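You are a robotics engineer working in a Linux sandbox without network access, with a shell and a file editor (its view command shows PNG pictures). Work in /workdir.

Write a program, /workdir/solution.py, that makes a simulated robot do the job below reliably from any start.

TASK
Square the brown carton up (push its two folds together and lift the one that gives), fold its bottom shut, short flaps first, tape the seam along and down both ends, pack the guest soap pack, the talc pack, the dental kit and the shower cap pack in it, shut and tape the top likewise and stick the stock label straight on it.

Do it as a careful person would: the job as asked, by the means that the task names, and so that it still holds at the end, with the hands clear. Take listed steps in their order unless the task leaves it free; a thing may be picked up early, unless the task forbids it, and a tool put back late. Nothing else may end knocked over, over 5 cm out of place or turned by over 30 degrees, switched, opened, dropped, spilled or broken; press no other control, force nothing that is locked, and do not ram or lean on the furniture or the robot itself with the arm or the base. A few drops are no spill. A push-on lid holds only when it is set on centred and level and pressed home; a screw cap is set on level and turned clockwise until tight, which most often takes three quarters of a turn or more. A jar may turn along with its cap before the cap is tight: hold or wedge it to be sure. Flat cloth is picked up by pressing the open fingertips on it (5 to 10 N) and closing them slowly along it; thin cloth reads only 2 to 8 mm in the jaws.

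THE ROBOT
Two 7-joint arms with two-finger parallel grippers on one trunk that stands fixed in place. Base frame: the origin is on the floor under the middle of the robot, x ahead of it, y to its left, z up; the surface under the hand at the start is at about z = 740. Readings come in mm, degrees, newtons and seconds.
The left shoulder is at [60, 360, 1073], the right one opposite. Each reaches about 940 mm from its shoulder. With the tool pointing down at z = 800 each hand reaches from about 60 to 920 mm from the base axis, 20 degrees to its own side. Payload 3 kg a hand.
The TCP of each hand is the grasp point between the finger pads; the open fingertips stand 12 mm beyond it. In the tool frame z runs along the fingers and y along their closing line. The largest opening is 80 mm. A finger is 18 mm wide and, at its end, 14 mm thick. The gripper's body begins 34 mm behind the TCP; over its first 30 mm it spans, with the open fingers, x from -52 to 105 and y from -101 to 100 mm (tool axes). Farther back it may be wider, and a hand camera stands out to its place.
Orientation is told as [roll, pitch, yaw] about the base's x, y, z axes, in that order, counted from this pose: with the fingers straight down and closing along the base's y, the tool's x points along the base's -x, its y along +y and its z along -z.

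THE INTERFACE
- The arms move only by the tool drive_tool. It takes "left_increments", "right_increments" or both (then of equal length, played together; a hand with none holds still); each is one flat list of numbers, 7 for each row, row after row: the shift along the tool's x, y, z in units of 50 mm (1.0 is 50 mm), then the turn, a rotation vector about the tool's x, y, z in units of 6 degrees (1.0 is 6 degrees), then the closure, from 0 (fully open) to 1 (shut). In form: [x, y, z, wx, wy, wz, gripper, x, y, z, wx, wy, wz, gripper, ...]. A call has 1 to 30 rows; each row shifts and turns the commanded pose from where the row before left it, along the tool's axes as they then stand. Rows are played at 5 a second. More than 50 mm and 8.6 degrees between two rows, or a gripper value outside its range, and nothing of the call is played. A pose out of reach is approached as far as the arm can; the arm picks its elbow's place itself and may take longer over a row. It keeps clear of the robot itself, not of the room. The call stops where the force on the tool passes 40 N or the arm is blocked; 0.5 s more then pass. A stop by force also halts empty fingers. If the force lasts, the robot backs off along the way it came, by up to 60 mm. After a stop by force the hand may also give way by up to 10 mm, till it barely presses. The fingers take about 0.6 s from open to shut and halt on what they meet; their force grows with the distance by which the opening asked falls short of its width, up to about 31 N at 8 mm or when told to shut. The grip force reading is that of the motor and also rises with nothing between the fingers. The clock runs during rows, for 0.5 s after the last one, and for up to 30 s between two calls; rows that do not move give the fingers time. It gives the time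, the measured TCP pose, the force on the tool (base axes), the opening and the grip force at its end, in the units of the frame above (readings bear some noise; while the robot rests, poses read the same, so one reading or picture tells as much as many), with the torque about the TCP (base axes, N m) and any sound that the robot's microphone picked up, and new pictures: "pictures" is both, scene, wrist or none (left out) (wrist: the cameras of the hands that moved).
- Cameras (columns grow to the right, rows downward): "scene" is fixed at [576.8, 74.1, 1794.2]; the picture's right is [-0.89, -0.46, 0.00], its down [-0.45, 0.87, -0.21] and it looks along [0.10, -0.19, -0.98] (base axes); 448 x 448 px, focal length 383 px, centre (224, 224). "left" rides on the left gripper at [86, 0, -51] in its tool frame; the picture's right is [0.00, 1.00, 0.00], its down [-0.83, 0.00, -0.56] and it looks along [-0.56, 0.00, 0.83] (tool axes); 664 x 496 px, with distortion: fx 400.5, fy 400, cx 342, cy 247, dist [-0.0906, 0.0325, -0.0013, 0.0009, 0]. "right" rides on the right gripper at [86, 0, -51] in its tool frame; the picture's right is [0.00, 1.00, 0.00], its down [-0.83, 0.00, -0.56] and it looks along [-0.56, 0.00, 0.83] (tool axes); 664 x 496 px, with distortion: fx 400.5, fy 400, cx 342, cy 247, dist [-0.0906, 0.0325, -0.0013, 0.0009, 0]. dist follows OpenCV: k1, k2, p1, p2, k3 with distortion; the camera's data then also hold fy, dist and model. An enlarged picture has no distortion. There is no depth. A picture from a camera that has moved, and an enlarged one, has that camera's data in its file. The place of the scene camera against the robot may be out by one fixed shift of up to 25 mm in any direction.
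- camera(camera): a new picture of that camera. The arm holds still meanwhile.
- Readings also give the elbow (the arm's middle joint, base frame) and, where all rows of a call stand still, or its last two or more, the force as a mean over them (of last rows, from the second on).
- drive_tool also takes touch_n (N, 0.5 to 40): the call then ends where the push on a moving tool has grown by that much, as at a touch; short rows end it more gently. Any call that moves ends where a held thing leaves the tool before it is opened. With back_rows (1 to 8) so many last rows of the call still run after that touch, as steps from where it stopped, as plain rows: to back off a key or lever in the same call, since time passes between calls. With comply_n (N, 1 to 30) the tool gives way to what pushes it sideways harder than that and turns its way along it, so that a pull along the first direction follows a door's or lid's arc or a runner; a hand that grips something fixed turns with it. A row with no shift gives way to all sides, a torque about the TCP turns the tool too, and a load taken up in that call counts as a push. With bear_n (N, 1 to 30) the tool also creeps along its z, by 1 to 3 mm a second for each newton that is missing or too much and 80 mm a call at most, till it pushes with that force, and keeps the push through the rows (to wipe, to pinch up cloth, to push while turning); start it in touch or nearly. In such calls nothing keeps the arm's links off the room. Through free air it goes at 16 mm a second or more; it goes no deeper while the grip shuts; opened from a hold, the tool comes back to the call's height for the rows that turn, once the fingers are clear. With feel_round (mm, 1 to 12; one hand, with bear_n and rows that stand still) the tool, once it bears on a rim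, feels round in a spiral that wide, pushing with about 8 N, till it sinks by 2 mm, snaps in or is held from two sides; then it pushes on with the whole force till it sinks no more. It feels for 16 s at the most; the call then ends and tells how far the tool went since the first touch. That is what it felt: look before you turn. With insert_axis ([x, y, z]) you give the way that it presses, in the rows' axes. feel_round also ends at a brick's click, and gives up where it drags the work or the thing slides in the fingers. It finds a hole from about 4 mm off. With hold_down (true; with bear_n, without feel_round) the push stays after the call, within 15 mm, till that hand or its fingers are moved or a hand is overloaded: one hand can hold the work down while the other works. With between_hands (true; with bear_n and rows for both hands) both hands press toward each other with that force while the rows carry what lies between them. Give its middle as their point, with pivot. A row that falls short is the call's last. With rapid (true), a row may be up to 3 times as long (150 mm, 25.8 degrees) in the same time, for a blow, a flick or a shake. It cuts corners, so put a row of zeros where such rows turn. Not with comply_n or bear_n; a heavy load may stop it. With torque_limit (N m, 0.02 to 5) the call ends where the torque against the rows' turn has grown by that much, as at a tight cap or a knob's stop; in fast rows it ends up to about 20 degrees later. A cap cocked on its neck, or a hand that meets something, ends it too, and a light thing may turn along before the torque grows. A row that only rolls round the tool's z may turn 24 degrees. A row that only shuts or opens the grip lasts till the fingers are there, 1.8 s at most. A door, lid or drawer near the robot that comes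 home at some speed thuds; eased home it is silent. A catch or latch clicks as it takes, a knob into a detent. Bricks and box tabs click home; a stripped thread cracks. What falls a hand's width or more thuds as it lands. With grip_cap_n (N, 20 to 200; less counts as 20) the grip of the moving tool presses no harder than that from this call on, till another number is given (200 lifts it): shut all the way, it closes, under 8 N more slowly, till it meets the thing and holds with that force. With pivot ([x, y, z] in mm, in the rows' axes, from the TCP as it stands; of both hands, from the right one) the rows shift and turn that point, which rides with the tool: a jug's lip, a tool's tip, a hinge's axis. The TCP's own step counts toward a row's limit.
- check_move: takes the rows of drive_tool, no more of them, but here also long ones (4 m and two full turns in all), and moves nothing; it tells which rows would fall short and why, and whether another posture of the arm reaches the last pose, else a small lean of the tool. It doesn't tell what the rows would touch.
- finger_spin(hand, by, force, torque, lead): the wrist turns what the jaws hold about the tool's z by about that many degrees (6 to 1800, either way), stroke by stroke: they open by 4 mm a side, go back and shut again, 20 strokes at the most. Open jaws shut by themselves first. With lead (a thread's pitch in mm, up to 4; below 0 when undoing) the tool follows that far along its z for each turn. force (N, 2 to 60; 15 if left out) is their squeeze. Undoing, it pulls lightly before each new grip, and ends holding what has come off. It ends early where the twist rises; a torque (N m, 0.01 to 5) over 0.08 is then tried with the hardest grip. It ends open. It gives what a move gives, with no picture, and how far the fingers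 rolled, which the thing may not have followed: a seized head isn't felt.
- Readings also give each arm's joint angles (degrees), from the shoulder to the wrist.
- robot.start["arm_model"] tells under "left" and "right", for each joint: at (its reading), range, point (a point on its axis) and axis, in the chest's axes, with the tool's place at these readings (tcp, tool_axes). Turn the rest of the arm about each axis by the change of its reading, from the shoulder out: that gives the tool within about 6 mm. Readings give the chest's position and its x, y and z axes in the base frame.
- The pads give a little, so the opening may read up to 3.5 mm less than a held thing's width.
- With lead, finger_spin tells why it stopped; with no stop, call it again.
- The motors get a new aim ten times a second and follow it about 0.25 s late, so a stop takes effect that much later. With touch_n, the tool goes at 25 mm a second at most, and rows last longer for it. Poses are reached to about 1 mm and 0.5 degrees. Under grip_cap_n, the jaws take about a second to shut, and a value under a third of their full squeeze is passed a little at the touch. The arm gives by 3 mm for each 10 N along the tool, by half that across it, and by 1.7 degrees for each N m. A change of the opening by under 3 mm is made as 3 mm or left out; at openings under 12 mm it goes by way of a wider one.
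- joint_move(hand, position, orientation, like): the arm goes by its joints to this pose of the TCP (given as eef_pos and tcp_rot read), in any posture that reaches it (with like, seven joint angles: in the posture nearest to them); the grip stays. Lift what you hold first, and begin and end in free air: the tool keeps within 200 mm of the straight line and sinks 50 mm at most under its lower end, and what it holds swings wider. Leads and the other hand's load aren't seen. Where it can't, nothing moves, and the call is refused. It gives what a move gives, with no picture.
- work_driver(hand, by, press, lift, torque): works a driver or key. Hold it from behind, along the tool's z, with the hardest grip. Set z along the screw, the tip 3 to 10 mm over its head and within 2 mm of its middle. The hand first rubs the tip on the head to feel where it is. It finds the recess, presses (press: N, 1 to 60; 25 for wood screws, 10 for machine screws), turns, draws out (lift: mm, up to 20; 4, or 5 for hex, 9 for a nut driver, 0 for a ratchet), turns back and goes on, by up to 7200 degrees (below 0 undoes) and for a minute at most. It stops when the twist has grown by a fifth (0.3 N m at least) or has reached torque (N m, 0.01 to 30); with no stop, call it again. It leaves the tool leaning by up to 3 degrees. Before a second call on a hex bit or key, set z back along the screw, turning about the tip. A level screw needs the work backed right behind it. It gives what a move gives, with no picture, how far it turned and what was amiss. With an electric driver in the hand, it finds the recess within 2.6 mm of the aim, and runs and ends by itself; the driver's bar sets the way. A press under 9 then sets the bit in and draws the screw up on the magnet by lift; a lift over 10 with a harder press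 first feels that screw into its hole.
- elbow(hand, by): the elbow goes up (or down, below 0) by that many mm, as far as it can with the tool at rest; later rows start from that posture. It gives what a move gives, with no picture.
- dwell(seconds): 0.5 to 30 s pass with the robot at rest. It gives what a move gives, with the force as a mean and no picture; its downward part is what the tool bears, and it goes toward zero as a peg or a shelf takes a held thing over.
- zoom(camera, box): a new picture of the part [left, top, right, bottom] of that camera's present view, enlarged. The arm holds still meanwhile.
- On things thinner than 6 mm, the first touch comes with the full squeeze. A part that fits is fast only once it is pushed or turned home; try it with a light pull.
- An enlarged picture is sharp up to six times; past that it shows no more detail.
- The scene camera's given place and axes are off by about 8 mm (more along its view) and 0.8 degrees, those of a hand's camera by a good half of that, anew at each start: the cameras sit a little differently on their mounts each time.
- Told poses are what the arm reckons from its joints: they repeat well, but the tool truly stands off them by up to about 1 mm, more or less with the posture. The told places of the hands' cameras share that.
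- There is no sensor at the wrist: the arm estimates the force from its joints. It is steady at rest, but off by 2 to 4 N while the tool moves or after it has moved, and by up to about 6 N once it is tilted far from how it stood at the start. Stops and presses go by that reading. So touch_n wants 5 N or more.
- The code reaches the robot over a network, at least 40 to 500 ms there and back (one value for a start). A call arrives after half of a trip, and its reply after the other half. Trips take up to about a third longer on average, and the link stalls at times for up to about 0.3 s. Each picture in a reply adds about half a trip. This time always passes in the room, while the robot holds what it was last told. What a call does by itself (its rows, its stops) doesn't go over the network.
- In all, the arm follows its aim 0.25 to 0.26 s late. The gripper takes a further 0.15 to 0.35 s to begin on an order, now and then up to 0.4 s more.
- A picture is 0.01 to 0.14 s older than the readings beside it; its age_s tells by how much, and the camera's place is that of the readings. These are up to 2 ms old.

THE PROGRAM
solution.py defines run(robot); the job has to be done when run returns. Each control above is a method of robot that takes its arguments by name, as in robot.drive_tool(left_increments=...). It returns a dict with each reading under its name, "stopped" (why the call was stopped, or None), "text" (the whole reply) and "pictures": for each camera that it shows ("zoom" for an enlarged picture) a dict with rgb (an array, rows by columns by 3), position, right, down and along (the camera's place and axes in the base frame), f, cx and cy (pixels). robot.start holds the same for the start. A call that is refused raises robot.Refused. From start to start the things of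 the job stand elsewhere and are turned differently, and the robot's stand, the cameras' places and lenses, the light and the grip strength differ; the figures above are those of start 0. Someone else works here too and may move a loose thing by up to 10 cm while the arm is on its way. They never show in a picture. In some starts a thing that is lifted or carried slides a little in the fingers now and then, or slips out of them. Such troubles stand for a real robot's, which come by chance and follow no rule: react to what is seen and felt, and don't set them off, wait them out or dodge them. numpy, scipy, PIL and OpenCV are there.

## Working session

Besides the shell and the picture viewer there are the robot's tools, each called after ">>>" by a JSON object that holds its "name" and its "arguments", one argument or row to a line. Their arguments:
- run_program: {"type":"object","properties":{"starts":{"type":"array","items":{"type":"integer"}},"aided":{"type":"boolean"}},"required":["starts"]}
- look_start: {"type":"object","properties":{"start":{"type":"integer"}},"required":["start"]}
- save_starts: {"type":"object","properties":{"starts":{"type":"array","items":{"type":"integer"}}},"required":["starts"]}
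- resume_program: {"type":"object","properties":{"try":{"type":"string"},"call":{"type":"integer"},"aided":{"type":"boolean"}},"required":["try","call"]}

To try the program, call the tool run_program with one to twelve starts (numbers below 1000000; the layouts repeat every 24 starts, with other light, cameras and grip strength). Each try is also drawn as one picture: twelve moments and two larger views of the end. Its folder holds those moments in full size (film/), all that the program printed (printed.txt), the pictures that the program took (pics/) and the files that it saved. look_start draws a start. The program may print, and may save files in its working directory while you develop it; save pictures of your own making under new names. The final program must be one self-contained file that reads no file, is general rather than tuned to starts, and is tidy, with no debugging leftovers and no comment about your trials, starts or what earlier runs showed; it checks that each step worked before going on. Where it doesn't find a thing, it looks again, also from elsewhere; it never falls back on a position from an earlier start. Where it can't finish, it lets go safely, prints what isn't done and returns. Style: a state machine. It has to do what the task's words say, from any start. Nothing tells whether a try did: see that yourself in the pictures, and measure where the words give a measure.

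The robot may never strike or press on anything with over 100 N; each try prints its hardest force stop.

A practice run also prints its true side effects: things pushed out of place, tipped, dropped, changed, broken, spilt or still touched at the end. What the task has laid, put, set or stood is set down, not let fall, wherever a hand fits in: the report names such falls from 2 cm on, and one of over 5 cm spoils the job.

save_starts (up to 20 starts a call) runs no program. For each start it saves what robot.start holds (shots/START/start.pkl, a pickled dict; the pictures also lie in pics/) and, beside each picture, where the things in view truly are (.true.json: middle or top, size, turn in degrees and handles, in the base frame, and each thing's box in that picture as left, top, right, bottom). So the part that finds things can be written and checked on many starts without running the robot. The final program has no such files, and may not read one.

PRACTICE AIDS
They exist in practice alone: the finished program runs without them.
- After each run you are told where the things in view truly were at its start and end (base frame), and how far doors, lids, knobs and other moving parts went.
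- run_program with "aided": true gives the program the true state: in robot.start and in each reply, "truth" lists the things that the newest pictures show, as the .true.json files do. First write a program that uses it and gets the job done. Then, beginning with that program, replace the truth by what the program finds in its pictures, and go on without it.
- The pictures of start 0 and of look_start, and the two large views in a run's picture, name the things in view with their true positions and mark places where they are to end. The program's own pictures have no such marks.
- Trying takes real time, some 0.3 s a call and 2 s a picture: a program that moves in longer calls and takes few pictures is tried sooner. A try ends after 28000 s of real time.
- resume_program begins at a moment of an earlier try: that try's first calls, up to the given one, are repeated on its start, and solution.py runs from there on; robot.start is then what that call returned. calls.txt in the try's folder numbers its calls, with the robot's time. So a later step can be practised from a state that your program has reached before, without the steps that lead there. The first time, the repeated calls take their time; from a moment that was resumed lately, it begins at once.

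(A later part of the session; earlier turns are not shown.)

```bash
cd /workdir; head -c 29000 src/f_job.py
```

```text
# ---------------------------------------------------------------- the job

SURVEY = [{"left": pose([480, 120, 1130], turn(EY, 8) @ DOWN), "right": pose([480, -480, 1130], turn(EY, 8) @ DOWN)},
          {"left": pose([560, 260, 1100], turn(EZ, -90) @ DOWN), "right": pose([560, -620, 1100], turn(EZ, 90) @ DOWN)}]
SEARCH = [{"left": pose([480, 300, 1130], turn(EY, 8) @ DOWN), "right": pose([480, -150, 1130], turn(EY, 8) @ DOWN)},
          {"left": pose([600, -100, 1100], DOWN), "right": pose([560, -600, 1100], DOWN)},
          {"left": pose([400, 150, 1050], DOWN), "right": pose([400, -400, 1050], DOWN)}]
SURE = {"pack": 0.55, "gun": 0.65, "feeder": 0.55, "carton": 0.35}
# For each pack: its place across the open carton, the hand's roll there, and the height on which it comes to lie.
PACKING = {"talc pack": (48, 28, 20), "guest soap pack": (-12, -5, 11), "shower cap pack": (-4, 0, 40), "dental kit": (-2, 0, 67)}
LABEL_HAND = axes([cos(42), 0, -sin(42)], EY)
LABEL_HEIGHT = 75
LABEL_LINE = 36


def flap_point(hand, half, hinge, angle, radius, offset):
    """A point beside the flap on this hand's side: angle is inward from upright, offset is off the outer face."""
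    return np.array([0, SIDE[hand] * (half - radius * sin(angle) + offset * cos(angle)),
                     hinge + radius * cos(angle) + offset * sin(angle)])


def backstop(lean, bite, height):
    """The left hand with its fingertips at the flat carton's left fold."""
    return tip_pose([0, 109 - bite, 1.5 + 18 * sin(lean) + height], inward("left", lean, EY), [-9, 0, 12.5])


class Job:
    """The state machine. Each state does one step, checks it, and returns the name of the next state."""

    def __init__(self, robot):
        self.robot, self.arms = robot, Arms(robot)
        self.table = self.carton = self.grip = None
        self.shape = "flat"
        self.bottom_up = self.across = True
        self.packed = []
        self.moves = 0

    @property
    def rim(self):
        return 179 if self.bottom_up else 105

    def both(self, function, *arguments):
        """Goals for both hands in the carton's frame: function(hand, *values) for each set of values."""
        return {hand: [self.carton @ function(hand, *values) for values in arguments] for hand in HANDS}

    def carton_box(self):
        if self.shape == "flat":
            return self.carton, (-127, 127), (-260, 110), (-50, 11)
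        return open_carton_box(self.carton)

    # ------------------------------------------------------------ looking

    def search(self, finder, sure, views, *details):
        """Finds a thing in these views, or else in views from other places."""
        for poses in SEARCH + [None]:
            *found, score = finder(views, self.table.front, *details)
            if score > sure:
                return found
            if poses is None:
                raise Trouble("a thing is not to be found")
            self.rise(*HANDS)
            self.arms.travel(poses)
            views = self.arms.look(*HANDS)

    def rise(self, *hands):
        self.arms.travel({hand: raised(self.arms.aim[hand], lack(self.arms.aim[hand][2, 3], TABLE + 290)) for hand in hands})

    def make_way(self):
        """Takes the right arm aside, so that the left one can reach over the carton."""
        self.arms.travel({"right": self.carton @ pose([0, -330, 316], inward("right", 0, -EY))})
        self.arms.settle("right", 70)

    def watch_carton(self):
        """Brings the hands to where their cameras see the carton from its two sides, and takes their pictures."""
        middle = -75 if self.shape == "flat" else 0
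        self.arms.travel(self.both(lambda hand: pose([0, middle + SIDE[hand] * 206, 316],
                                                     inward(hand, 11, SIDE[hand] * EY)), ()), jaws=80)
        self.arms.settle("left", 50)
        return self.arms.look(*HANDS)

    def find_carton(self):
        model = {"flat": FLAT_CARTON, "tube": tube_model(90)}.get(self.shape)
        model = model or [(["card"], block(*((157, 227) if self.across else (227, 157)), self.rim))]
        for _ in range(3):
            views = self.watch_carton()
            frame, score = fit(views, model, [self.carton], 18, 8, self.shape == "open")
            if score < SURE["carton"]:
                frame, score = fit(views, model, [self.carton], 120, 40, self.shape == "open")
            if score < SURE["carton"]:
                raise Trouble("the carton does not stand as it should")
            moved, self.carton = gap(frame, self.carton)[0], frame
            if moved < 30:
                break
        return views

    def survey(self):
        arms = self.arms
        pictures = {hand: [] for hand in HANDS}
        for poses in SURVEY:
            arms.travel(poses)
            for hand in HANDS:
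                pictures[hand].append(arms.picture(hand))

        def views_of(*hands):
            return [arms.view(hand, picture) for hand in hands for picture in pictures[hand]]

        for hand in HANDS:
            arms.mount[hand], arms.table_tone[hand] = find_mount(pictures[hand]), 0.0
            arms.table_tone[hand] = find_table_tone(views_of(hand))
        views = views_of(*HANDS)
        table = self.table = Table(280 + find_table_edge(views, np.array([280, -650, TABLE]), EX, 950), 0)
        table.left_end = 600 - find_table_edge(views, np.array([table.front + 20, 600, TABLE]), -EY, 300)
        self.carton, = self.search(find_flat_carton, SURE["carton"], views)
        table.gun, = self.search(find_gun, SURE["gun"], views)
        table.feeder, = self.search(find_feeder, SURE["feeder"], views)
        table.packs = {name: tuple(self.search(find_pack, SURE["pack"], views, name)) for name in PACKS}
        models = [(FLAT_CARTON, self.carton), (GUN, table.gun)]
        models += [(pack_model(name, size), frame) for name, (frame, size) in table.packs.items()]
        for hand in HANDS:
            arms.mount[hand] = arms.mount[hand] @ find_squint(sightings(views_of(hand), models))
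        table.choose_places(self.carton)
        return "clear_space"

    # ------------------------------------------------------------ packs

    def approach_pack(self, name, plan):
        """Brings the left hand over a pack and looks at it from there, till it lies where plan() took it to be."""
        arms, table = self.arms, self.table
        for _ in range(4):
            frame, size = table.packs[name]
            steps = plan()
            if steps is None:
                return None
            hover = raised(frame @ steps[0], 110)
            self.cross_over(hover, jaws=80)
            views = arms.look("left")
            seen, score = fit(views, pack_model(name, size), [frame], 15, 15)
            if score < SURE["pack"]:
                seen, size = self.search(find_pack, SURE["pack"], views, name)
            table.packs[name] = seen, size
            if gap(seen, frame)[0] < 10 and gap(seen, frame)[1] < 10:
                return steps
        raise Trouble(f"the {name} does not lie still")

    def cross_over(self, goal, **options):
        """Takes the left hand to a goal by way of a height at which it clears all that stands on the table."""
        height = TABLE + (135 if self.shape == "flat" else 235)
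        start = self.arms.aim["left"]
        vias = [raised(T, lack(T[2, 3], height)) for T in (start, goal)] if gap(start, goal)[0] > 30 else []
        self.arms.travel({"left": vias + [goal]}, **options)

    def take_pack(self, name, grasp, opening):
        arms = self.arms
        frame, size = self.table.packs[name]
        arms.go({"left": raised(frame @ grasp, 30)}, step=25, jaws=opening, rest=1)
        if arms.go({"left": frame @ grasp}, step=8, touch_n=12):
            raise Trouble(f"the fingers met something beside the {name}")
        arms.jaws(0, "left")
        if abs(arms.opening("left") + 1.5 - size[1]) > 6:
            raise Trouble(f"the {name} is not in the fingers")

    def set_pack_down(self, name, goal):
        arms = self.arms
        arms.go({"left": raised(goal, 22)}, step=20)
        arms.go({"left": raised(goal, -4)}, step=4, touch_n=7)
        arms.jaws(self.table.packs[name][1][1] + 9, "left")
        arms.travel({"left": raised(goal, 60)}, step=20)

    def park(self, name):
        """Carries a pack to a free place, if it can be grasped. Tells whether it could."""
        table = self.table
        steps = self.approach_pack(name, lambda: table.parking(name, self.carton_box()))
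        if steps:
            grasp, opening, place = steps
            self.take_pack(name, grasp, opening)
            self.cross_over(raised(place @ grasp, 40))
            self.set_pack_down(name, place @ grasp)
            table.packs[name] = place, table.packs[name][1]
        return bool(steps)

    def slide(self, name):
        """Draws a pack into the open with the fingertips on its top, if there is a way. Tells whether there is."""
        arms, table = self.arms, self.table
        steps = self.approach_pack(name, lambda: table.sliding(name, self.carton_box()))
        if steps:
            frame, size = table.packs[name]
            press, shift = frame @ steps[0], steps[1]
            arms.go({"left": raised(press, 15)}, step=25, jaws=4)
            depth = arms.press("left", lambda depth: raised(press, -depth), -EZ, 7, 3, -4, 8)
            arms.go({"left": shifted(raised(press, -depth), shift)}, step=8, rest=1)
            arms.travel({"left": shifted(raised(press, 60), shift)}, step=20)
            table.packs[name] = shifted(frame, shift), size
        return bool(steps)

    def move_a_pack(self, names):
        """Moves one of these packs toward a better place. Tells whether any could be moved."""
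        self.moves += 1
        return self.moves < 14 and (any(map(self.park, names)) or any(map(self.slide, names)))

    def clear_space(self):
        table = self.table
        names = sorted((name for name in PACKS if not table.well_placed(name)), key=lambda name: table.packs[name][0][0, 3])
        return "clear_space" if names and self.move_a_pack(names) else "drag"

    def pack(self):
        arms, table = self.arms, self.table
        name = next(name for name in PACKS if name not in self.packed)
        self.find_carton()
        self.make_way()

        def plan():
            grasps = table.grasps(name, table.packs[name][0], self.carton_box(), [PACKING_PITCH])
            return grasps[0][1:] if grasps else None

        steps = self.approach_pack(name, plan)
        if steps is None:
            if not self.move_a_pack([name]):
                raise Trouble(f"the {name} cannot be grasped")
            return "pack"
        self.take_pack(name, *steps)
        across, roll, floor = PACKING[name]
        goal = self.carton @ pose([8, across, floor + table.packs[name][1][2] - 2], turn(EX, roll) @ pitched(PACKING_PITCH))
        self.cross_over(shifted(goal, (0, -across / 2, TABLE + 215 - goal[2, 3])))
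        arms.go({"left": raised(goal, 50)}, step=25)
        self.set_pack_down(name, goal)
        arms.travel({"left": shifted(goal, (0, -across / 2, TABLE + 235 - goal[2, 3]))})
        self.packed.append(name)
        del table.packs[name]
        return "pack" if table.packs else "fold_short"

    # ------------------------------------------------------------ the carton

    def drag(self):
        """Slides the flat carton to where both hands have room at its folds, in small circles so that it turns easily."""
        arms, goal = self.arms, self.table.squaring_place
        self.find_carton()
        if gap(self.carton, goal)[0] < 12 and gap(self.carton, goal)[1] < 4:
            return "square"
        self.moves += 1
        if self.moves > 20:
            raise Trouble("the flat carton does not slide")

        def hand(frame, height, x=0, y=0):
            return frame @ pose([x, y - 60, height], inward("right", 0, -EY))

        arms.travel({"left": shifted(arms.aim["left"], 120 * EY), "right": hand(self.carton, 120)})
        arms.go({"right": hand(self.carton, 40)})
        depth = arms.press("right", lambda depth: hand(self.carton, -depth), -EZ, 14, 3.3, -28, -12)
        count = 4 + math.ceil(max(gap(self.carton, goal)[0] / 8, gap(self.carton, goal)[1] / 0.8))
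        radii = [3 * min(3, k, count - k) for k in range(count + 1)]
        arms.go({"right": [hand(blend(self.carton, goal, k / count), -depth, radius * cos(60 * k), radius * sin(60 * k))
                           for k, radius in enumerate(radii)]}, rest=2)
        arms.travel({"right": hand(goal, 120)})
        self.carton = goal
        return "drag"

    def square(self):
        """Pushes the folds together and lifts the right one, so that the walls part and stay a little apart."""
        arms = self.arms

        def hand_at(hand, angle, slack=0, height=0):
            bite = np.interp(angle, (8, 25, 65), (11, 3, 1)) - slack
            if hand == "left":
                return backstop(np.interp(angle, (15, 45), (0, 27)), bite, height)
            place = [0, bite - 110 - 150 * cos(angle) - 4 * sin(angle), 1.5 + 150 * sin(angle) + height]
            return tip_pose(place, inward(hand, np.interp(angle, (25, 60), (-8, 0)), -EY), [-9, 0, 12.5])

        arms.travel(self.both(hand_at, (0, 22, 120)), jaws=44)
        arms.go(self.both(hand_at, (0, 22, 20)), step=25)
        arms.go(self.both(hand_at, (0, 22)), step=6, rest=1)
        arms.go(self.both(hand_at, (0,)), step=4, rest=3)
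        arms.go(self.both(hand_at, *((angle,) for angle in (*range(1, 9), *range(10, 26, 3)))), step=12, rest=2)
        if -arms.force("right")[1] > 16:
            raise Trouble("the folds do not give")
        arms.go(self.both(hand_at, *((angle,) for angle in range(29, 70, 4))), step=12, rest=2)
        arms.go({"right": [self.carton @ hand_at("right", angle, 2) for angle in range(62, 12, -6)]}, step=15, rest=2)
        arms.travel({"right": [self.carton @ hand_at("right", 14, 25), self.carton @ hand_at("right", 14, 25, 90)]})
        return "set_walls"

    def set_walls(self):
        """Takes the right fold between the fingers and bends the walls past upright, so that they stay upright."""
        arms = self.arms

        def hook(angle, slack=0, height=0):
            reach = 111.5 + 150 * cos(angle) + np.interp(angle, (12, 25, 85, 135), (-5, -2, 2, 14)) + slack
            return self.carton @ tip_pose([0, -reach, 150 * sin(angle) - 4 + height], inward("right", 9, -EX), [0, -40, 11])

        arms.travel({"right": hook(12, 25, 90)}, jaws=80)
        idle = arms.force("right")
        arms.go({"right": [hook(12, 25), hook(12)]}, step=10, rest=2)
        arms.go({"right": [hook(angle) for angle in (14, 17, *range(20, 56, 5))]}, step=12, rest=2)
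        arms.go({"right": [hook(angle, 0, (angle - 55) / 10) for angle in range(60, 86, 5)]}, step=12, rest=2)
        depth = arms.press("right", lambda depth: hook(85, 0, -depth), -EZ, 13, 3, -3, 10, idle)
        arms.travel({"left": [self.carton @ backstop(27, -20, 0), self.carton @ backstop(27, -130, 250)]}, step=30)
        arms.go({"right": [hook(angle, 0, -depth) for angle in range(89, 110, 4)]}, step=12, rest=2)
        arms.go({"right": [hook(angle, 0, 1 - depth) for angle in range(113, 125, 4)]}, step=12, rest=2)
        arms.go({"right": [hook(angle, 0, 2 - depth) for angle in range(125, 135, 3)]}, step=12, rest=2)
        self.robot.dwell(seconds=9)
        arms.go({"right": [hook(angle, 0, 7 - depth) for angle in range(130, 85, -5)]}, step=12, rest=2)
        arms.travel({"right": hook(90, 30, 100)}, step=15)
        self.shape, self.table.flat_way = "tube", []
        return "stand_up"

    def stand_up(self):
        """Takes the squared carton between both hands and stands it up with its bottom on top."""
        arms = self.arms
        self.find_carton()
        arms.settle("right", 0)

        def hand_at(hand, angle, height, overlap):
            return pose(height * EZ, turn(EY, angle)) @ pose([-10, SIDE[hand] * (125.5 - overlap), 33.5],
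                                                             turn(EY, -18) @ inward(hand, 90, EZ))

        arms.travel(self.both(hand_at, (0, 200, -45)), jaws=48)
        arms.go(self.both(hand_at, (0, 78.5, -15)), step=25, rest=2)
        arms.go(self.both(hand_at, (0, 78.5, 4)), step=4, rest=2)
        arms.go(self.both(hand_at, (0, 165, 4), (90, 170, 4), (90, 135, 4)), step=15, spin=6)
        arms.go(self.both(hand_at, (90, 126.5, 4)), step=4, rest=2)
        arms.go(self.both(hand_at, (90, 126.5, -25)), step=8)
        arms.travel(self.both(hand_at, (60, 300, -70)))
        self.shape = "open"
        return "fold_short"

    def fold_short(self):
        """Bends both short flaps in, so far past level that they do not spring up again."""
        arms = self.arms
        self.find_carton()
        first = 0 if self.bottom_up else -40

        def hand_at(hand, angle, offset=12, away=0):
            radius = np.interp(angle, (-40, 0, 60, 90, 135), (68, 58, 48, 42, 36))
            rotation = inward(hand, np.interp(angle, (135, 165), (25, 12)), -EX)
            place = flap_point(hand, 110, self.rim - 6, angle, radius, offset) + away * np.array([0, 0.3 * SIDE[hand], 1])
            return tip_pose(place, rotation, [0, -47 * SIDE[hand], 8])

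        arms.travel(self.both(hand_at, (first, 30, 80)), jaws=80)
        arms.go(self.both(hand_at, (first, 30)), step=25)
        arms.go(self.both(hand_at, *((angle,) for angle in np.linspace(first, 151, 19))), step=10, rest=3)
        self.robot.dwell(seconds=30)
        arms.go(self.both(hand_at, *((angle,) for angle in np.linspace(151, 40, 9))), step=15)
        arms.travel(self.both(hand_at, (40, 12, 100)))
        return "turn_carton"

    def turn_carton(self):
        """Pinches the near flap and gives the carton a quarter turn on the table, onto the work place."""
        arms = self.arms
        self.find_carton()
        splay = 30 if self.across and not self.bottom_up else 0
        half, hinge = (77, self.rim - 2) if self.across else (112, self.rim - 6)
        flap = np.array([-sin(splay), 0, cos(splay)])
        pinch = pose(np.array([-half, 0, hinge]) + 62 * flap, axes(-flap, EY))
        goal = self.table.work_place if self.across else on_table(*self.table.work_place[:2, 3], 0)
        turned = goal @ pose([0, 0, 0], turn(EZ, -90))
        over = pose([0, 0, -60])
        self.make_way()
        arms.travel({"left": raised(self.carton @ pinch @ over, 20)}, jaws=56)
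        arms.go({"left": [self.carton @ pinch @ over, self.carton @ pinch]}, step=20)
        arms.jaws(0, "left")
        if not 0.8 < arms.opening("left") < 8:
            raise Trouble("the flap is not in the fingers")
        arms.go({"left": [blend(self.carton, turned, share) @ pinch for share in np.linspace(0, 1, 13)[1:]]}, step=15, rest=2)
        arms.jaws(56, "left")
        arms.travel({"left": turned @ pinch @ over})
        self.carton, self.across = goal, not self.across
        return "splay" if self.across else "fold_long"

    def fold_long(self):
        """Folds both long flaps down, then holds them shut with the left hand."""
        arms = self.arms
        self.find_carton()
        first = 0 if self.bottom_up else -40

        def hand_at(hand, angle, offset=14, away=0):
            place = flap_point(hand, 75, self.rim - 2, angle, np.interp(angle, (-40, 0, 80), (68, 62, 45)), offset)
            return tip_pose(place + away * np.array([0, SIDE[hand], 1]), inward(hand, 40, SIDE[hand] * EY), [0, 0, 4])

        def hold(height):
            return self.carton @ tip_pose([-85, 0, self.rim + height], axes([sin(20), 0, -cos(20)], -EX), [0, 0, 9])

        arms.travel(self.both(hand_at, (first, 45, 60)), jaws=64)
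        arms.go(self.both(hand_at, (first, 45)), step=25)
        arms.go(self.both(hand_at, (first,), (first / 2,), (0,), (15,)), step=10, rest=1)
        arms.go(self.both(hand_at, *((angle,) for angle in range(17, 46, 2))), rest=1)
        arms.go(self.both(hand_at, *((angle,) for angle in range(52, 89, 6))), step=12, rest=3)
        arms.go(self.both(hand_at, *((angle,) for angle in (70, 50, 30, 10))), step=15)
        arms.travel(self.both(hand_at, (10, 60, 70)))
        self.make_way()
        arms.travel({"left": hold(100)}, jaws=80)
        for height, jaws in ((47, 76), (41, 66), (34, 57), (27, 49), (19, 43), (10, 38), (0, 38)):
            arms.go({"left": hold(height)}, step=8, jaws=jaws, rest=1)
        if arms.at("left")[2, 3] > hold(10)[2, 3]:
            raise Trouble("the long flaps do not shut")
        return "take_gun"

    def flip(self):
        """Takes the carton between both hands and turns it over onto its taped bottom."""
        arms = self.arms
        self.find_carton()
        arms.settle("right", 0)

        def hand_at(hand, roll, height, overlap):
            if hand == "left":
                return tip_pose([0, 78.5 - overlap, height], turn(EZ, -10) @ inward(hand, 67, EZ), [9, -13, 12])
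            tilt = np.interp(roll, (0, 180), (10, -25))
            return tip_pose([0, SIDE[hand] * (78.5 + 9 * abs(sin(tilt)) - overlap), height],
                            turn(EY, roll) @ inward(hand, 90 - tilt, -EZ), [0, 0, 12])

        arms.travel(self.both(hand_at, (90, 270, -70), (0, 220, -60)), jaws=60)
        arms.go(self.both(hand_at, (0, 119, -15)), step=25, rest=2)
        arms.go(self.both(hand_at, (0, 119, 4)), step=4, rest=2)
        arms.go(self.both(hand_at, *((roll, 190, 4) for roll in range(0, 181, 30)), (180, 70, 4)), step=15, spin=5)
        arms.go(self.both(hand_at, (180, 61.5, 4)), step=4, rest=2)
        arms.go(self.both(hand_at, (180, 62, -25)), step=8)
        arms.travel(self.both(hand_at, (180, 250, -70)))
        self.shape, self.bottom_up = "open", False
        return "splay"

    def splay(self):
        """Bends the top flaps on the left and right outward, to make way for the hand that packs."""
        arms = self.arms
        self.find_carton()
        half, hinge = (112, self.rim - 6) if self.across else (77, self.rim - 2)

        def hand_at(hand, angle, radius, offset):
            return tip_pose(flap_point(hand, half, hinge, -angle, radius, -offset), inward(hand, 18, SIDE[hand] * EY), [0, 0, 5])

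        arms.travel(self.both(hand_at, (0, 150, 0)), jaws=56)
        arms.go(self.both(hand_at, (0, 100, 22), (0, 62, 22)), step=20)
        arms.go(self.both(hand_at, *((angle, 60, 11) for angle in np.linspace(8, 75, 10))), step=12, rest=2)
        arms.travel(self.both(hand_at, *((angle, 62, 16) for angle in (60, 45, 30, 15)), (15, 150, 16)), step=20)
        return "pack" if self.across else "turn_carton"

    # ------------------------------------------------------------ tape and label

    def take_gun(self):
        arms, table = self.arms, self.table
        for _ in range(4):
            self.grip = gun_grasp(min(13, lack(-10, stretch(table.gun @ gun_grasp(), "right")) / 3))
            arms.travel({"right": [raised(table.gun @ self.grip, 260), raised(table.gun @ self.grip, 150)]}, jaws=80)
            views = arms.look("right")
            seen, score = fit(views, GUN, [table.gun], 15, 8)
            if score < SURE["gun"]:
                seen, score = find_gun(views, table.front)
            if score < SURE["gun"]:
                raise Trouble("the tape gun is not to be found")
            moved, table.gun = gap(seen, table.gun)[0], seen
            if moved < 15:
                break
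        arms.go({"right": raised(table.gun @ self.grip, 40)}, step=25, jaws=56, rest=1)
        if arms.go({"right": table.gun @ self.grip}, step=8, touch_n=12):
            raise Trouble("the fingers met something beside the gun's handle")
        arms.jaws(0, "right")
        if not 17 < arms.opening("right") < 27:
            raise Trouble("the gun's handle is not in the fingers")
        arms.travel({"right": raised(table.gun @ self.grip, 250)}, step=25)
        return "tape"

    def roller(self, x, height, pitch):
        return self.carton @ gun_pose(x, self.rim + height, pitch) @ self.grip

    def tape(self):
        """Rolls the tape up the far end, along the seam and down the near end, and cuts it there."""
        arms, roller = self.arms, self.roller

        def roll(*stations, step):
            arms.go({"right": [roller(*station) for station in stations]}, step=step, spin=3, rest=2)

        def side_hold(height):
            return self.carton @ tip_pose([21, 55, self.rim + height], inward("left", 45, EY), [0, 0, 4])

        arms.travel({"right": [shifted(roller(130, 90, 90), -160 * EY), roller(142, 40, 90), roller(140, -LEG, 90)]}, step=30)
        roll((130, -LEG, 90), step=3)
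        roll((115, -LEG, 90), step=3)
        roll((115, -20, 90), step=4)
        if "rip" not in arms.heard:
            print("no rip")
        roll((134, -18, 90), (134, 8, 90), (122, 20, 85), (104, 20, 80), step=6)
        top = -arms.press("right", lambda depth: roller(104, -depth, 80), -EZ, 11, 2.2, -18, 0)
        roll((31, top, 80), step=8)
        start = arms.aim["left"]
        arms.go({"left": [shifted(start, (-10, 0, 40)), shifted(start, (-10, 150, 80)),
                          shifted(side_hold(39), (0, 40, 20)), side_hold(24)]}, jaws=80)
        arms.press("left", lambda depth: side_hold(-depth), -EZ, 11, 4, -19, 2)
        roll((-19, top, 75), (-60, top, 65), (-102, top + 1, 55), step=8)
        roll((-106, 19, 48), (-124, 17, 38), (-135, 2, 33), (-135, -21, 33), step=6)
        wall = arms.press("right", lambda x: roller(x, -21, 33), self.carton[:3, 0], 6, 1.5, -133, -112)
        roll((wall, -LEG, 33), step=4)
        for pitch in range(40, 61, 4):
            roll((wall, -LEG, pitch), step=4)
            if "snap" in arms.heard:
                break
        else:
            raise Trouble("the tape does not cut")
        roll((-148, -LEG, pitch), step=8)
        arms.travel({"left": [raised(arms.aim["left"], 40), shifted(arms.aim["left"], (0, 170, 110))]})
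        arms.travel({"right": [roller(-150, 60, 60), shifted(roller(-100, 90, 70), -160 * EY)]})
        self.shape = "open" if self.bottom_up else "shut"
        return "put_gun_back"

    def put_gun_back(self):
        arms, rest = self.arms, self.table.gun @ self.grip
        arms.travel({"right": [raised(rest, 250), raised(rest, 25)]})
        arms.go({"right": raised(rest, -4)}, step=4, touch_n=8)
        arms.jaws(56, "right")
        arms.travel({"right": raised(rest, 260)})
        return "flip" if self.bottom_up else "take_label"

    def take_label(self):
        """Peels the label off the feeder by its free end."""
        arms, table = self.arms, self.table
        self.find_carton()
        self.make_way()

        def at_feeder(*stations):
            return {"left": [table.feeder @ pose([x, 0, LABEL_HEIGHT + z], LABEL_HAND) for x, z in stations]}

        for _ in range(4):
            arms.travel(at_feeder((-120, 150), (-120, 70)), jaws=80)
            views = arms.look("left")
            seen, score = fit(views, FEEDER, [table.feeder], 15, 8)
            if score < SURE["feeder"]:
                seen, = self.search(find_feeder, SURE["feeder"], views)
            moved, table.feeder = gap(seen, table.feeder)[0], seen
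            if moved < 15:
                break
        arms.go(at_feeder((-80, 4)), step=20, jaws=36)
        arms.go(at_feeder((-54, 4)), step=8, rest=1)
        arms.go(at_feeder((-48, 14)), step=3, jaws=16, rest=1)
        arms.go(at_feeder((-41, 19)), step=3, rest=1)
        arms.jaws(0, "left")
        arms.travel(at_feeder((-36, 30), (-28, 45), (-15, 65), (0, 85), (0, 110), (-20, 150)), step=6)
        return "lay_label"

    def lay_label(self):
        """Bends the label onto the carton beside the seam; the right hand holds it there while the left lets go."""
        arms = self.arms

        def at_carton(*stations):
            return {"left": [self.carton @ pose([x, LABEL_LINE, self.rim + 1.5 + z], LABEL_HAND) for x, z in stations]}

        def thumb(height, away=0):
            rotation = turn(EZ, 20) @ inward("right", 50, EZ)
            return self.carton @ tip_pose([34, LABEL_LINE - 15 - away, self.rim + height], rotation, [-9, 0, 12.5])

        arms.travel(at_carton((-5, 130)), step=25)
        arms.go(at_carton((-5, 82), (-12, 70), (-22, 55), (-31, 38), (-37, 27)), step=4, rest=2)
        arms.travel({"right": [thumb(120, 120), thumb(25, 40), thumb(15)]}, jaws=6)
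        arms.press("right", lambda depth: thumb(-depth), -EZ, 9, 4, -6, 8)
        arms.go(at_carton((-35, 27)), jaws=9, rest=3)
        arms.go(at_carton((-50, 27)), step=3, rest=2)
        arms.go(at_carton((-85, 30)), step=5)
        arms.travel(at_carton((-85, 120)))
        arms.travel({"right": [thumb(25), thumb(150, 150)]})
        return "smooth_label"

    def smooth_label(self):
        """Presses the label down with the fingertips, from end to end."""
        arms = self.arms

        def tips(x, height):
            retur
```

```bash
cd /workdir; tail -c +29001 src/f_job.py; cat dev/harness.py dev/mk.py; cat dev/p.sh
```

```text
n self.carton @ tip_pose([x, LABEL_LINE, self.rim + height], axes([sin(12), 0, -cos(12)], -EX), [9, 0, 12.5])

        arms.travel({"left": tips(40, 60)}, jaws=26)
        depth = arms.press("left", lambda depth: tips(40, -depth), -EZ, 8, 3, -8, 8)
        arms.go({"left": [tips(x, height) for x in (20, 0, -20, -42) for height in (8, -depth, -depth, 8)]}, step=10)
        arms.travel({"left": tips(-42, 100)})
        self.find_carton()
        return "done"

    def run(self, state="survey"):
        while state != "done":
            state = getattr(self, state)()


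def run(robot):
    Job(robot).run()

# ======== dev harness
import pickle, base64, time, traceback
np.set_printoptions(precision=1, suppress=True, linewidth=220)
import builtins
def print(*a,**k):
    with open('log.txt','a') as f: builtins.print(*a,**k,file=f)
    if LOUD or (a and str(a[0]).startswith(('TROUBLE','END','Traceback','Not done','STOP','RETRY'))): builtins.print(*[str(x)[:400] for x in a],**k)
LOG=[]
class Counting:
    def __init__(self, robot, n):
        self._r=robot; self.n=n; self.start=robot.start; self.Refused=robot.Refused; self.truth={}; self.note(robot.start)
    def note(self,r):
        for t in r.get('truth',[]) or []: self.truth[t['name']]=t
        if r.get('truth'): self.last=r['truth']
    def __getattr__(self,k):
        f=getattr(self._r,k)
        def g(**kw):
            self.n+=1; r=f(**kw); self.note(r); LOG.append((self.n,CUR[0],k,kw,{a:b for a,b in r.items() if a not in ('pictures','truth')})); return r
        return g
V=set(); CUR=['']
_go=Arms.go
def _vgo(self,goals,*a,**o):
    try: return _go(self,goals,*a,**o)
    finally:
        extra=[l for l in self.now['text'].split('\n') if not l.startswith(('time_s','left_','right_','chest','left joints','right joints','stops so far','hardest press','heard'))]
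        if CUR[0] in V or 'all' in V or (extra and 'touch_n' not in o):
            s=f'\n    #{self.robot.n}'
            for h in goals: s+=f" {h[0].upper()} p={self.at(h)[:3,3].round()} e={self.at(h)[:3,3]-self.aim[h][:3,3]} F={self.force(h)} o={self.opening(h)}"
            print(s,self.heard[:60],' / '.join(extra)[:260],end='')
SPLIT=set(); EVERY=[1]
def _sgo(self,goals,*a,**o):
    n=max(len(g) if isinstance(g,list) else 1 for g in goals.values())
    if CUR[0] not in SPLIT or n<3: return _vgo(self,goals,*a,**o)
    for k in range(0,n,EVERY[0]):
        part={h:(g[k:k+EVERY[0]] or g[-1:]) if isinstance(g,list) else g for h,g in goals.items()}
        r=_vgo(self,part,*a,**{**o,'rest':2,'pictures':'scene'}); print('        ',flaps(self.robot))
        if r: return r
    return False
Arms.go=_sgo
_fit=fit
FITS=[]
def fit(views,model,guesses,*a,**o):
    r=_fit(views,model,guesses,*a,**o); FITS.append(r)
    if 'fit' in V and CUR[0]!='survey' and r[0] is not None: print(f'    fit {model[0][0][0]} {r[0][:2,3]} {yaw_of(r[0]):.1f} s={r[1]:.2f} moved {gap(r[0],guesses[0])[0]:.1f}')
    return r
def true_carton(robot):
    T={t['name']:t for t in getattr(robot,'last',[])}; c=T.get('brown carton')
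    if not c: return None
    W=[T[k]['now'] for k in ('brown carton back wall',) if k in T] or [180-T[k]['now'] for k in ('brown carton left wall','brown carton right wall') if k in T] or [90]
    if c.get('tilt',0)<45: return on_table(*c['centre'][:2],c['yaw']+90)
    sg=1 if c['centre'][2]>830 else -1
    a=c['yaw']+sg*90+sg*(W[0]-90)*-1
    return on_table(c['centre'][0]+77*cos(a),c['centre'][1]+77*sin(a),c['yaw'])
def flaps(robot):
    T={t['name'].replace('brown carton ',''):t for t in getattr(robot,'last',[])}; s=''
    N={''.join(w[0] for w in n.split()):t['now'] for n,t in T.items() if 'now' in t}
    s='W=%g '%(N.get('lw') or N.get('rw') or 180-N.get('bw',180))
    for e in 'bt': s+=e.upper()+'['+' '.join('%.0f'%N[k+e+'f'] if k+e+'f' in N else '.' for k in 'lrfb')+'] '
    C=true_carton(robot)
    if C is not None:
        s+=f"t{T['brown carton'].get('tilt')}"
        for n in PACKS:
            if n in T and np.linalg.norm(np.array(T[n]['centre'][:2])-C[:2,3])<110:
                s+=f" {n[:3]}={apply(inverse(C),T[n]['centre']).round().astype(int).tolist()}t{T[n].get('tilt')}"
    return s
_fc=Job.find_carton
def _vfc(self,*a,**o):
    try: return _fc(self,*a,**o)
    finally:
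        C=true_carton(self.robot); e='' if C is None else f'e={self.carton[:2,3]-C[:2,3]} {wrap(yaw_of(self.carton)-yaw_of(C),90):.1f}'
        print(f'  C {self.carton[:2,3].round()} {yaw_of(self.carton):.0f} s={FITS[-1][1]:.2f} {e} {flaps(self.robot)}')
Job.find_carton=_vfc
def cmp(job):
    T=job.robot.truth; tb=job.table; s=f'    front {tb.front} left {tb.left_end} Q {tb.squaring_place[:2,3]} W {tb.work_place[:2,3]} {yaw_of(tb.work_place):.0f};'
    for n,f,dy,per in [('brown carton',job.carton,90,180),('blue tape gun',tb.gun,0,360),('stock label',tb.feeder,90,180)]+[(n,p[0],0,180) for n,p in tb.packs.items()]:
        if n in T: s+=f" {n[:6]} {f[:2,3]-T[n]['centre'][:2]} {wrap(yaw_of(f)-T[n]['yaw']-dy,per):.1f}"
    print(s)
def state_of(job):
    d={k:v for k,v in job.__dict__.items() if k not in ('robot','arms','table')}
    return dict(job=d,table=job.table.__dict__ if job.table else None,arms={k:v for k,v in job.arms.__dict__.items() if k not in ('robot','now')},n=job.robot.n)
class Stop(BaseException): pass
STATES=[k for k in 'survey clear_space drag square set_walls stand_up fold_short turn_carton fold_long take_gun tape put_gun_back flip splay pack label smooth_label take_label lay_label hold_flaps check_tape'.split() if hasattr(Job,k)]
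def wrap_state(name):
    f=getattr(Job,name)
    def g(self):
        if COUNT[0]<=0 or name==STOP: print('STOP at',name,self.robot.n); pickle.dump((name,state_of(self)),open(f'state_{self.robot.n}.pkl','wb')); raise Stop
        COUNT[0]-=1; CUR[0]=name
        pickle.dump((name,state_of(self)),open(f'state_{self.robot.n}.pkl','wb'))
        print(f"[{name} {self.robot.n}]",end='')
        r=f(self)
        if name=='survey': cmp(self)
        return r
    setattr(Job,name,g)
for k in STATES: wrap_state(k)
def run(robot):
    if SAVED:
        name,st=pickle.loads(base64.b64decode(SAVED)); job=Job(Counting(robot,st['n'])); job.__dict__.update(st['job']); job.arms.__dict__.update(st['arms'])
        if st['table']: job.table=Table(0,0); job.table.__dict__.update(st['table'])
        name={'label':'take_label'}.get(name,name)
        for h in HANDS:
            if gap(job.arms.at(h),job.arms.aim[h])[0]>20: print('AIM RESET',h); job.arms.aim[h]=job.arms.at(h)
    else: name='survey'; job=Job(Counting(robot,0))
    try: job.run(name)
    except Stop: pass
    except Trouble as e: print('TROUBLE',e,[f'{f.name}:{f.lineno}' for f in traceback.extract_tb(e.__traceback__)][2:])
    except Exception: print(traceback.format_exc()[-900:])
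    pickle.dump(({a:b for a,b in robot.start.items() if a not in ('pictures','truth')},LOG),open('log.pkl','wb'))
    print('END',job.robot.n,job.arms.now['time_s'])
    if FINAL: job.robot.camera(camera='scene'); print(flaps(job.robot))
# usage: mk.py [from=RUN:CALL] [stop=state] [n=count] [v=a,b] [final=1] | mk.py final
import sys,glob,base64
src=''.join(open(f).read() for f in sorted(glob.glob('/workdir/src/*.py')))
if sys.argv[1:]!=['final']:
    o=dict(a.split('=') for a in sys.argv[1:]); saved=''
    if 'from' in o:
        r,c=o['from'].split(':'); saved=base64.b64encode(open(sorted(glob.glob(f'/workdir/runs/{r}*/state_{c}.pkl'))[0],'rb').read()).decode()
    src+=open('/workdir/dev/harness.py').read()+f"\nLOUD={int(o.get('loud',0))}\nSAVED={saved!r}\nSTOP={o.get('stop')!r}\nCOUNT=[{o.get('n',999)}]\nV.update({o.get('v','').split(',')!r})\nFINAL={int(o.get('final',1))}\nSPLIT.update({o.get('split','').split(',')!r})\nEVERY[0]={o.get('every',1)}\n"
    if 'extra' in o: src+=open('/workdir/dev/'+o['extra']).read()
compile(src,'s','exec'); open('/workdir/solution.py','w').write(src)
#!/bin/bash
# print the log of the newest run (or of run $1)
cd /workdir/runs; for d in $(ls -d ${1:-$(ls -d [0-9]* | tail -1)}*); do echo "== $d"; cut -c1-${2:-200} $d/log.txt; done
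```

```bash
cd /workdir; ls runs | tail -14; for s in 4 13 16; do dev/p.sh 074_start$s 260 | tail -22; done
```

```text
070_start16
071_start22
072_start18
073_start18
074_start0
074_start10
074_start13
074_start16
074_start18
074_start2
074_start20
074_start21
074_start4
074_start8
== 074_start4
[survey 0]    front 373.0 left 399.0 Q [ 493. -170.] W [ 533. -220.] 15; brown  [ 0.4 -0.8] 0.2 blue t [ 2.3 -0.7] -0.3 stock  [ 3.7 -3.4] -0.5 talc p [ 0.7 -0.4] 1.0 guest  [0.9 2.2] 1.5 shower [0.8 0.9] -0.5 dental [ 1.8 -0.1] -0.3
[clear_space 6][clear_space 16][clear_space 26][drag 26]  C [ 509. -218.] 8 s=0.60 e=[-0.5  0.6] 0.0 W=2 B[0 -0 . .] T[0 -0 . 0] t0
[drag 37]  C [ 495. -171.] 1 s=0.55 e=[-0.5  0.5] -0.0 W=2 B[0 0 . 0] T[0 -0 . .] t0
[square 40][set_walls 48][stand_up 64]  C [ 496. -172.] 1 s=0.51  W=92.4 B[0 0 . 0] T[0 -0 . 0] 
[fold_short 75]  C [ 498. -174.] 2 s=0.51 e=[ 1.3 -2.8] 0.6 W=90 B[0 0 0 0] T[0 -0 . .] t90
[turn_carton 85]  C [ 498. -170.] -1 s=0.56 e=[1.5 4.5] -2.2 W=90.2 B[87 85 0 0] T[0 -0 . .] t90
[fold_long 95]  C [ 529. -221.] 15 s=0.55 e=[2.6 1.5] -0.4 W=89.3 B[87 . 0 0] T[0 . 0 1] t90
[take_gun 115][tape 121]
    #141 R p=[ 276. -289. 1022.] e=[1.2 0.  2.8] F=[-0.5 -3.8 -2.1] o=26.3 snap the right upper arm leant on something, up to 11 N
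    #142 R p=[ 278. -289. 1022.] e=[ 0.5 -0.7  2.7] F=[-2.4 -2.9 -3.3] o=26.3  the right upper arm leant on something, up to 5 NTROUBLE there is nothing to press on ['g:1418', 'tape:1237', 'press:517']
END 150 395.7
W=89.7 B[90 90 90 90] T[0 -0 1 .] t90
== 074_start13
[survey 0]    front 421.0 left 450.0 Q [ 531. -210.] W [ 601. -160.] 5; brown  [3.2 1.8] 0.4 blue t [6.1 1.6] -0.4 stock  [2.8 3.1] 0.5 talc p [1.2 2.1] -0.2 guest  [0.5 0.9] 1.3 shower [1.5 2.3] 0.3 dental [1.1 3.2] 0.2
[clear_space 6][clear_space 16][clear_space 26][clear_space 36][drag 36]  C [ 711. -209.] 14 s=0.58 e=[ 1.4 -0.1] -0.0 W=2 B[0 -0 . .] T[0 -0 . .] t0
[drag 48]  C [ 530. -211.] 3 s=0.54 e=[0.3 0.2] 0.6 W=2 B[0 0 . 0] T[0 -0 . .] t0
[square 51][set_walls 59][stand_up 75]  C [ 529. -209.] 3 s=0.49  W=92.2 B[0 0 . 0] T[0 -0 0 0] 
[fold_short 86]  C [ 531. -212.] 4 s=0.56 e=[ 2.2 -2.7] 0.8 W=90.3 B[0 0 0 0] T[0 -0 0 .] t90
[turn_carton 96]  C [ 531. -214.] 4 s=0.56 e=[ 3.2 -1.7] 1.6 W=90.4 B[87 87 0 0] T[0 -0 . .] t90
[fold_long 107]  C [ 604. -160.] 5 s=0.59 e=[1.5 0.2] 0.3 W=87.6 B[87 . -0 0] T[. -0 0 1] t90
[take_gun 127][tape 133]no rip
TROUBLE there is nothing to press on ['g:1418', 'tape:1237', 'press:517']
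END 164 365.9
W=88 B[90 90 90 90] T[0 . 0 .] t90
== 074_start16
[survey 0]    front 322.0 left 444.0 Q [ 452. -170.] W [ 512. -180.] 20; brown  [-0.3  1.2] -0.7 blue t [3.1 0.5] -0.8 stock  [0.7 0.4] -0.7 talc p [-0.5 -0.2] -0.1 guest  [-1.3  0.7] -0.4 shower [-2.   0.7] -0.5 dental [ 0.  -0.7] 0.0
[clear_space 6][clear_space 16][clear_space 26][drag 26]  C [ 477. -171.] -17 s=0.57 e=[-2.   0.9] -0.1 W=2 B[0 -0 . 0] T[0 -0 . .] t0
[drag 37]  C [ 454. -169.] -0 s=0.59 e=[-2.7  0.8] -0.4 W=2 B[0 0 . 0] T[0 -0 . .] t0
[square 40][set_walls 48][stand_up 63]  C [ 457. -171.] -0 s=0.44  W=92.3 B[0 0 . 0] T[0 -0 . 0] 
[fold_short 74]  C [ 459. -166.] -3 s=0.55 e=[1.5 4.7] -2.6 W=90.1 B[0 0 0 0] T[0 -0 . .] t90
[turn_carton 84]  C [ 461. -161.] -2 s=0.55 e=[2.1 5.7] -1.1 W=87.6 B[87 86 0 0] T[0 -0 . .] t90
[fold_long 94]  C [ 506. -182.] 20 s=0.51 e=[-0.  0.] 0.2 W=87.9 B[87 86 0 0] T[. . 1 0] t90
[take_gun 115][tape 121]
    #140 R p=[ 261. -274. 1023.] e=[0.6 0.2 3.4] F=[ 6.2 -0.3 -1.9] o=27.4 snap the right upper arm leant on something, up to 9 N
    #141 R p=[ 262. -274. 1023.] e=[0.3 0.1 3.2] F=[ 5.4 -0.8 -3.7] o=27.4  the right upper arm leant on something, up to 4 NTROUBLE there is nothing to press on ['g:1418', 'tape:1237', 'press:517']
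END 148 365.4
W=88.5 B[. . 90 90] T[0 -0 1 .] t90
```

```bash
cd /workdir; for s in 0 10 18 20 21 2; do dev/p.sh 074_start$s 300 | tail -9; done; cat dev/last.py; ls runs/074_start4*
```

```text
== 074_start0
[survey 0]    front 517.0 left 441.0 Q [ 657. -170.] W [ 647. -150.] 0; brown  [-0.7 -0.1] 0.9 blue t [1.7 0.9] 0.3 stock  [-1.4 -2. ] -1.0 talc p [-1.  -3.2] -0.9 guest  [-1.5 -1.4] -0.1 shower [-1.5 -2.4] -0.4 dental [-1.6 -1.4] -0.2
[clear_space 6]TROUBLE the guest soap pack is not in the fingers ['g:1418', 'clear_space:954', 'move_a_pack:949', 'park:926', 'take_pack:911']
END 11 24.7
W=2 B[0 . 0 0] T[0 . 0 .] t0
== 074_start10
[survey 0]    front 517.0 left 399.0 Q [ 657. -170.] W [ 647. -150.] 0; brown  [-5.   0.9] 0.2 blue t [1.1 1.8] -0.9 stock  [0.2 2.8] 0.3 talc p [-1.7  1.9] -0.3 guest  [-1.6  0.5] -1.2 shower [-2.   0.7] 0.4 dental [-1.3  1.6] 0.3
[clear_space 6]TROUBLE the fingers met something beside the guest soap pack ['g:1418', 'clear_space:954', 'move_a_pack:949', 'park:926', 'take_pack:908']
END 10 22.9
W=2 B[0 . 0 0] T[0 . 0 0] t0
== 074_start18
[survey 0]    front 568.0 left 402.0 Q [ 688. -130.] W [ 678. -160.] -5; brown  [0.2 3.3] -0.2 blue t [40.5 -4.9] 71.0 stock  [3.4 3.3] 0.4 talc p [2.4 3.8] 0.6 guest  [2.5 3.8] 0.5 shower [1.3 2.2] 0.4 dental [0.9 4. ] -0.3
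[clear_space 6][clear_space 16][clear_space 26][clear_space 36][drag 36]  C [ 724. -231.] -12 s=0.54 e=[0.1 2.6] 0.3 W=2 B[0 -0 0 0] T[. -0 . 0] t0
[drag 49]  C [ 693. -133.] -1 s=0.52 e=[-0.4  3. ] -0.3 W=2 B[0 0 . 0] T[0 0 . 0] t0
[square 52]
    #58 L p=[700.   5. 756.] e=[0. 0. 0.] F=[ 1.6  1.3 -1.7] o=43.9 R p=[ 691. -360.  886.] e=[0. 0. 0.] F=[ 1.5  1.4 -1.7] o=43.9  stopped in row 9 (right hand): the force on the tool passed its limit at 48 N (the readings are from after the stop); the commanded pose is now the measured oneTROUBLE 
END 58 119.5
W=2 B[0 -0 -0 .] T[0 0 -0 .] t0
    #180 L p=[ 598. -120.  799.] e=[3.  5.7 0.8] F=[-1.8 11.9  1.4] o=59.3 R p=[ 616. -313.  808.] e=[ 1.5 -7.7  1.8] F=[  5.6 -11.1   0.8] o=60.5  
    #181 L p=[594. -96. 799.] e=[-0.   0.3  0.5] F=[-1.2  0.6 -0.1] o=60.1 R p=[ 615. -334.  808.] e=[-0.4 -0.5  0.5] F=[3.3 0.8 0.4] o=60.1  
    #182 L p=[591. -51. 987.] e=[-0.4  0.5  0.7] F=[-1.3  1.2  0.4] o=60.1 R p=[ 617. -378.  997.] e=[-0.2  0.5  1.8] F=[2.2 0.8 0. ] o=60.1  [splay 182]  C [ 627. -217.] -5 s=0.66 e=[-1.4 -1.5] 0.0 W=89.3 B[. . . .] T[0 -0 1 0] t90
[turn_carton 189]  C [ 628. -216.] -5 s=0.62 e=[-0.5 -1.1] -0.3 W=89.3 B[. . . .] T[0 -0 -36 -37] t90
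[splay 199]  C [ 607. -212.] -0 s=0.63 e=[ 0.2 -3.7] 0.7 W=89.3 B[90 . . .] T[0 -0 -36 -37] t90
[pack 206]  C [ 607. -214.] -0 s=0.61 e=[ 0.1 -2.2] 0.6 W=89.3 B[90 . . .] T[-37 -37 -36 -37] t90
TROUBLE the talc pack is not in the fingers ['g:1418', 'pack:971', 'take_pack:911']
END 215 490.4
W=89.3 B[. 90 . .] T[-37 -37 -36 -37] t90
[drag 57]  C [ 662. -172.] -1 s=0.57 e=[ 0.5 -0.2] 0.4 W=2 B[0 0 . 0] T[0 0 . 0] t0
[square 60][set_walls 68][stand_up 83]  C [ 662. -173.] -0 s=0.42  W=92.2 B[0 0 . 0] T[0 0 . 0] 
[fold_short 93]  C [ 665. -170.] -1 s=0.54 e=[2.3 3.4] -1.0 W=89.7 B[0 0 0 0] T[0 0 . .] t90
[turn_carton 103]  C [ 665. -166.] -1 s=0.53 e=[2.4 4.1] -1.0 W=89 B[87 89 0 0] T[0 0 . .] t90
[fold_long 114]  C [ 638. -160.] -0 s=0.50 e=[ 3.4 -1.2] -0.1 W=88 B[87 . -0 0] T[0 . 0 0] t90
[take_gun 133]
    #136 R p=[ 739. -705.  904.] e=[0. 0. 0.] F=[ 0.4 -1.9 -0.8] o=55.9  right hand out of reach, approached as far as the arm can: row 2 (row 2: the arm is stretched; short by 21.0 mm and 1.0 degrees)TROUBLE a hand cannot reach its place ['g:1418', 'take_gun:1200', '_sgo:1361', '_vgo:1351', 'go:498
END 136 311.6
W=88.3 B[90 . 90 90] T[. 0 0 1] t90
[drag 57]  C [ 662. -172.] -1 s=0.57 e=[ 0.5 -0.2] 0.4 W=2 B[0 0 . 0] T[0 0 . 0] t0
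[square 60][set_walls 68][stand_up 83]  C [ 662. -173.] -0 s=0.42  W=92.2 B[0 0 . 0] T[0 0 . 0] 
[fold_short 93]  C [ 665. -170.] -1 s=0.54 e=[2.3 3.4] -1.0 W=89.7 B[0 0 0 0] T[0 0 . .] t90
[turn_carton 103]  C [ 665. -166.] -1 s=0.53 e=[2.4 4.1] -1.0 W=89 B[87 89 0 0] T[0 0 . .] t90
[fold_long 114]  C [ 638. -160.] -0 s=0.50 e=[ 3.4 -1.2] -0.1 W=88 B[87 . -0 0] T[0 . 0 0] t90
[take_gun 133]
    #136 R p=[ 739. -705.  904.] e=[0. 0. 0.] F=[ 0.4 -1.9 -0.8] o=55.9  right hand out of reach, approached as far as the arm can: row 2 (row 2: the arm is stretched; short by 21.0 mm and 1.0 degrees)TROUBLE a hand cannot reach its place ['g:1418', 'take_gun:1200', '_sgo:1361', '_vgo:1351', 'go:498
END 136 311.6
W=88.3 B[90 . 90 90] T[. 0 0 1] t90
# usage: last.py run n cols [crop l t r b scale for scene]
from vis import *
import glob,sys
run=sorted(glob.glob(f'/workdir/runs/{sys.argv[1]}*'))[-1]; n=int(sys.argv[2]); cols=int(sys.argv[3])
fs=sorted(glob.glob(run+'/pics/*.png'),key=lambda f:(int(f.split('/')[-1].split('_')[0]),f))[-n:]
ims=[]
for f in fs:
    c=load(f); im=c['rgb']
    if 'scene' in f:
        if len(sys.argv)>4:
            l,t,r,b=map(int,sys.argv[4:8]); im=im[t:b,l:r]
        s=496/im.shape[0]; im=cv2.resize(im,None,fx=s,fy=s,interpolation=cv2.INTER_CUBIC)
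    else:
        g=im.astype(float); g=g/np.percentile(g.reshape(-1,3),97,axis=0)*230; im=g.clip(0,255).astype(np.uint8)
    im=np.ascontiguousarray(im); cv2.putText(im,f.split('/')[-1][:-4],(3,12),0,.45,(255,255,0)); ims.append(im)
save(tile(ims,cols),'/workdir/dev/m1.png')
calls.txt
film
film.png
log.pkl
log.txt
pics
printed.txt
solution.py
state_0.pkl
state_115.pkl
state_121.pkl
state_16.pkl
state_26.pkl
state_37.pkl
state_40.pkl
state_48.pkl
state_6.pkl
state_64.pkl
state_75.pkl
state_85.pkl
state_95.pkl
```

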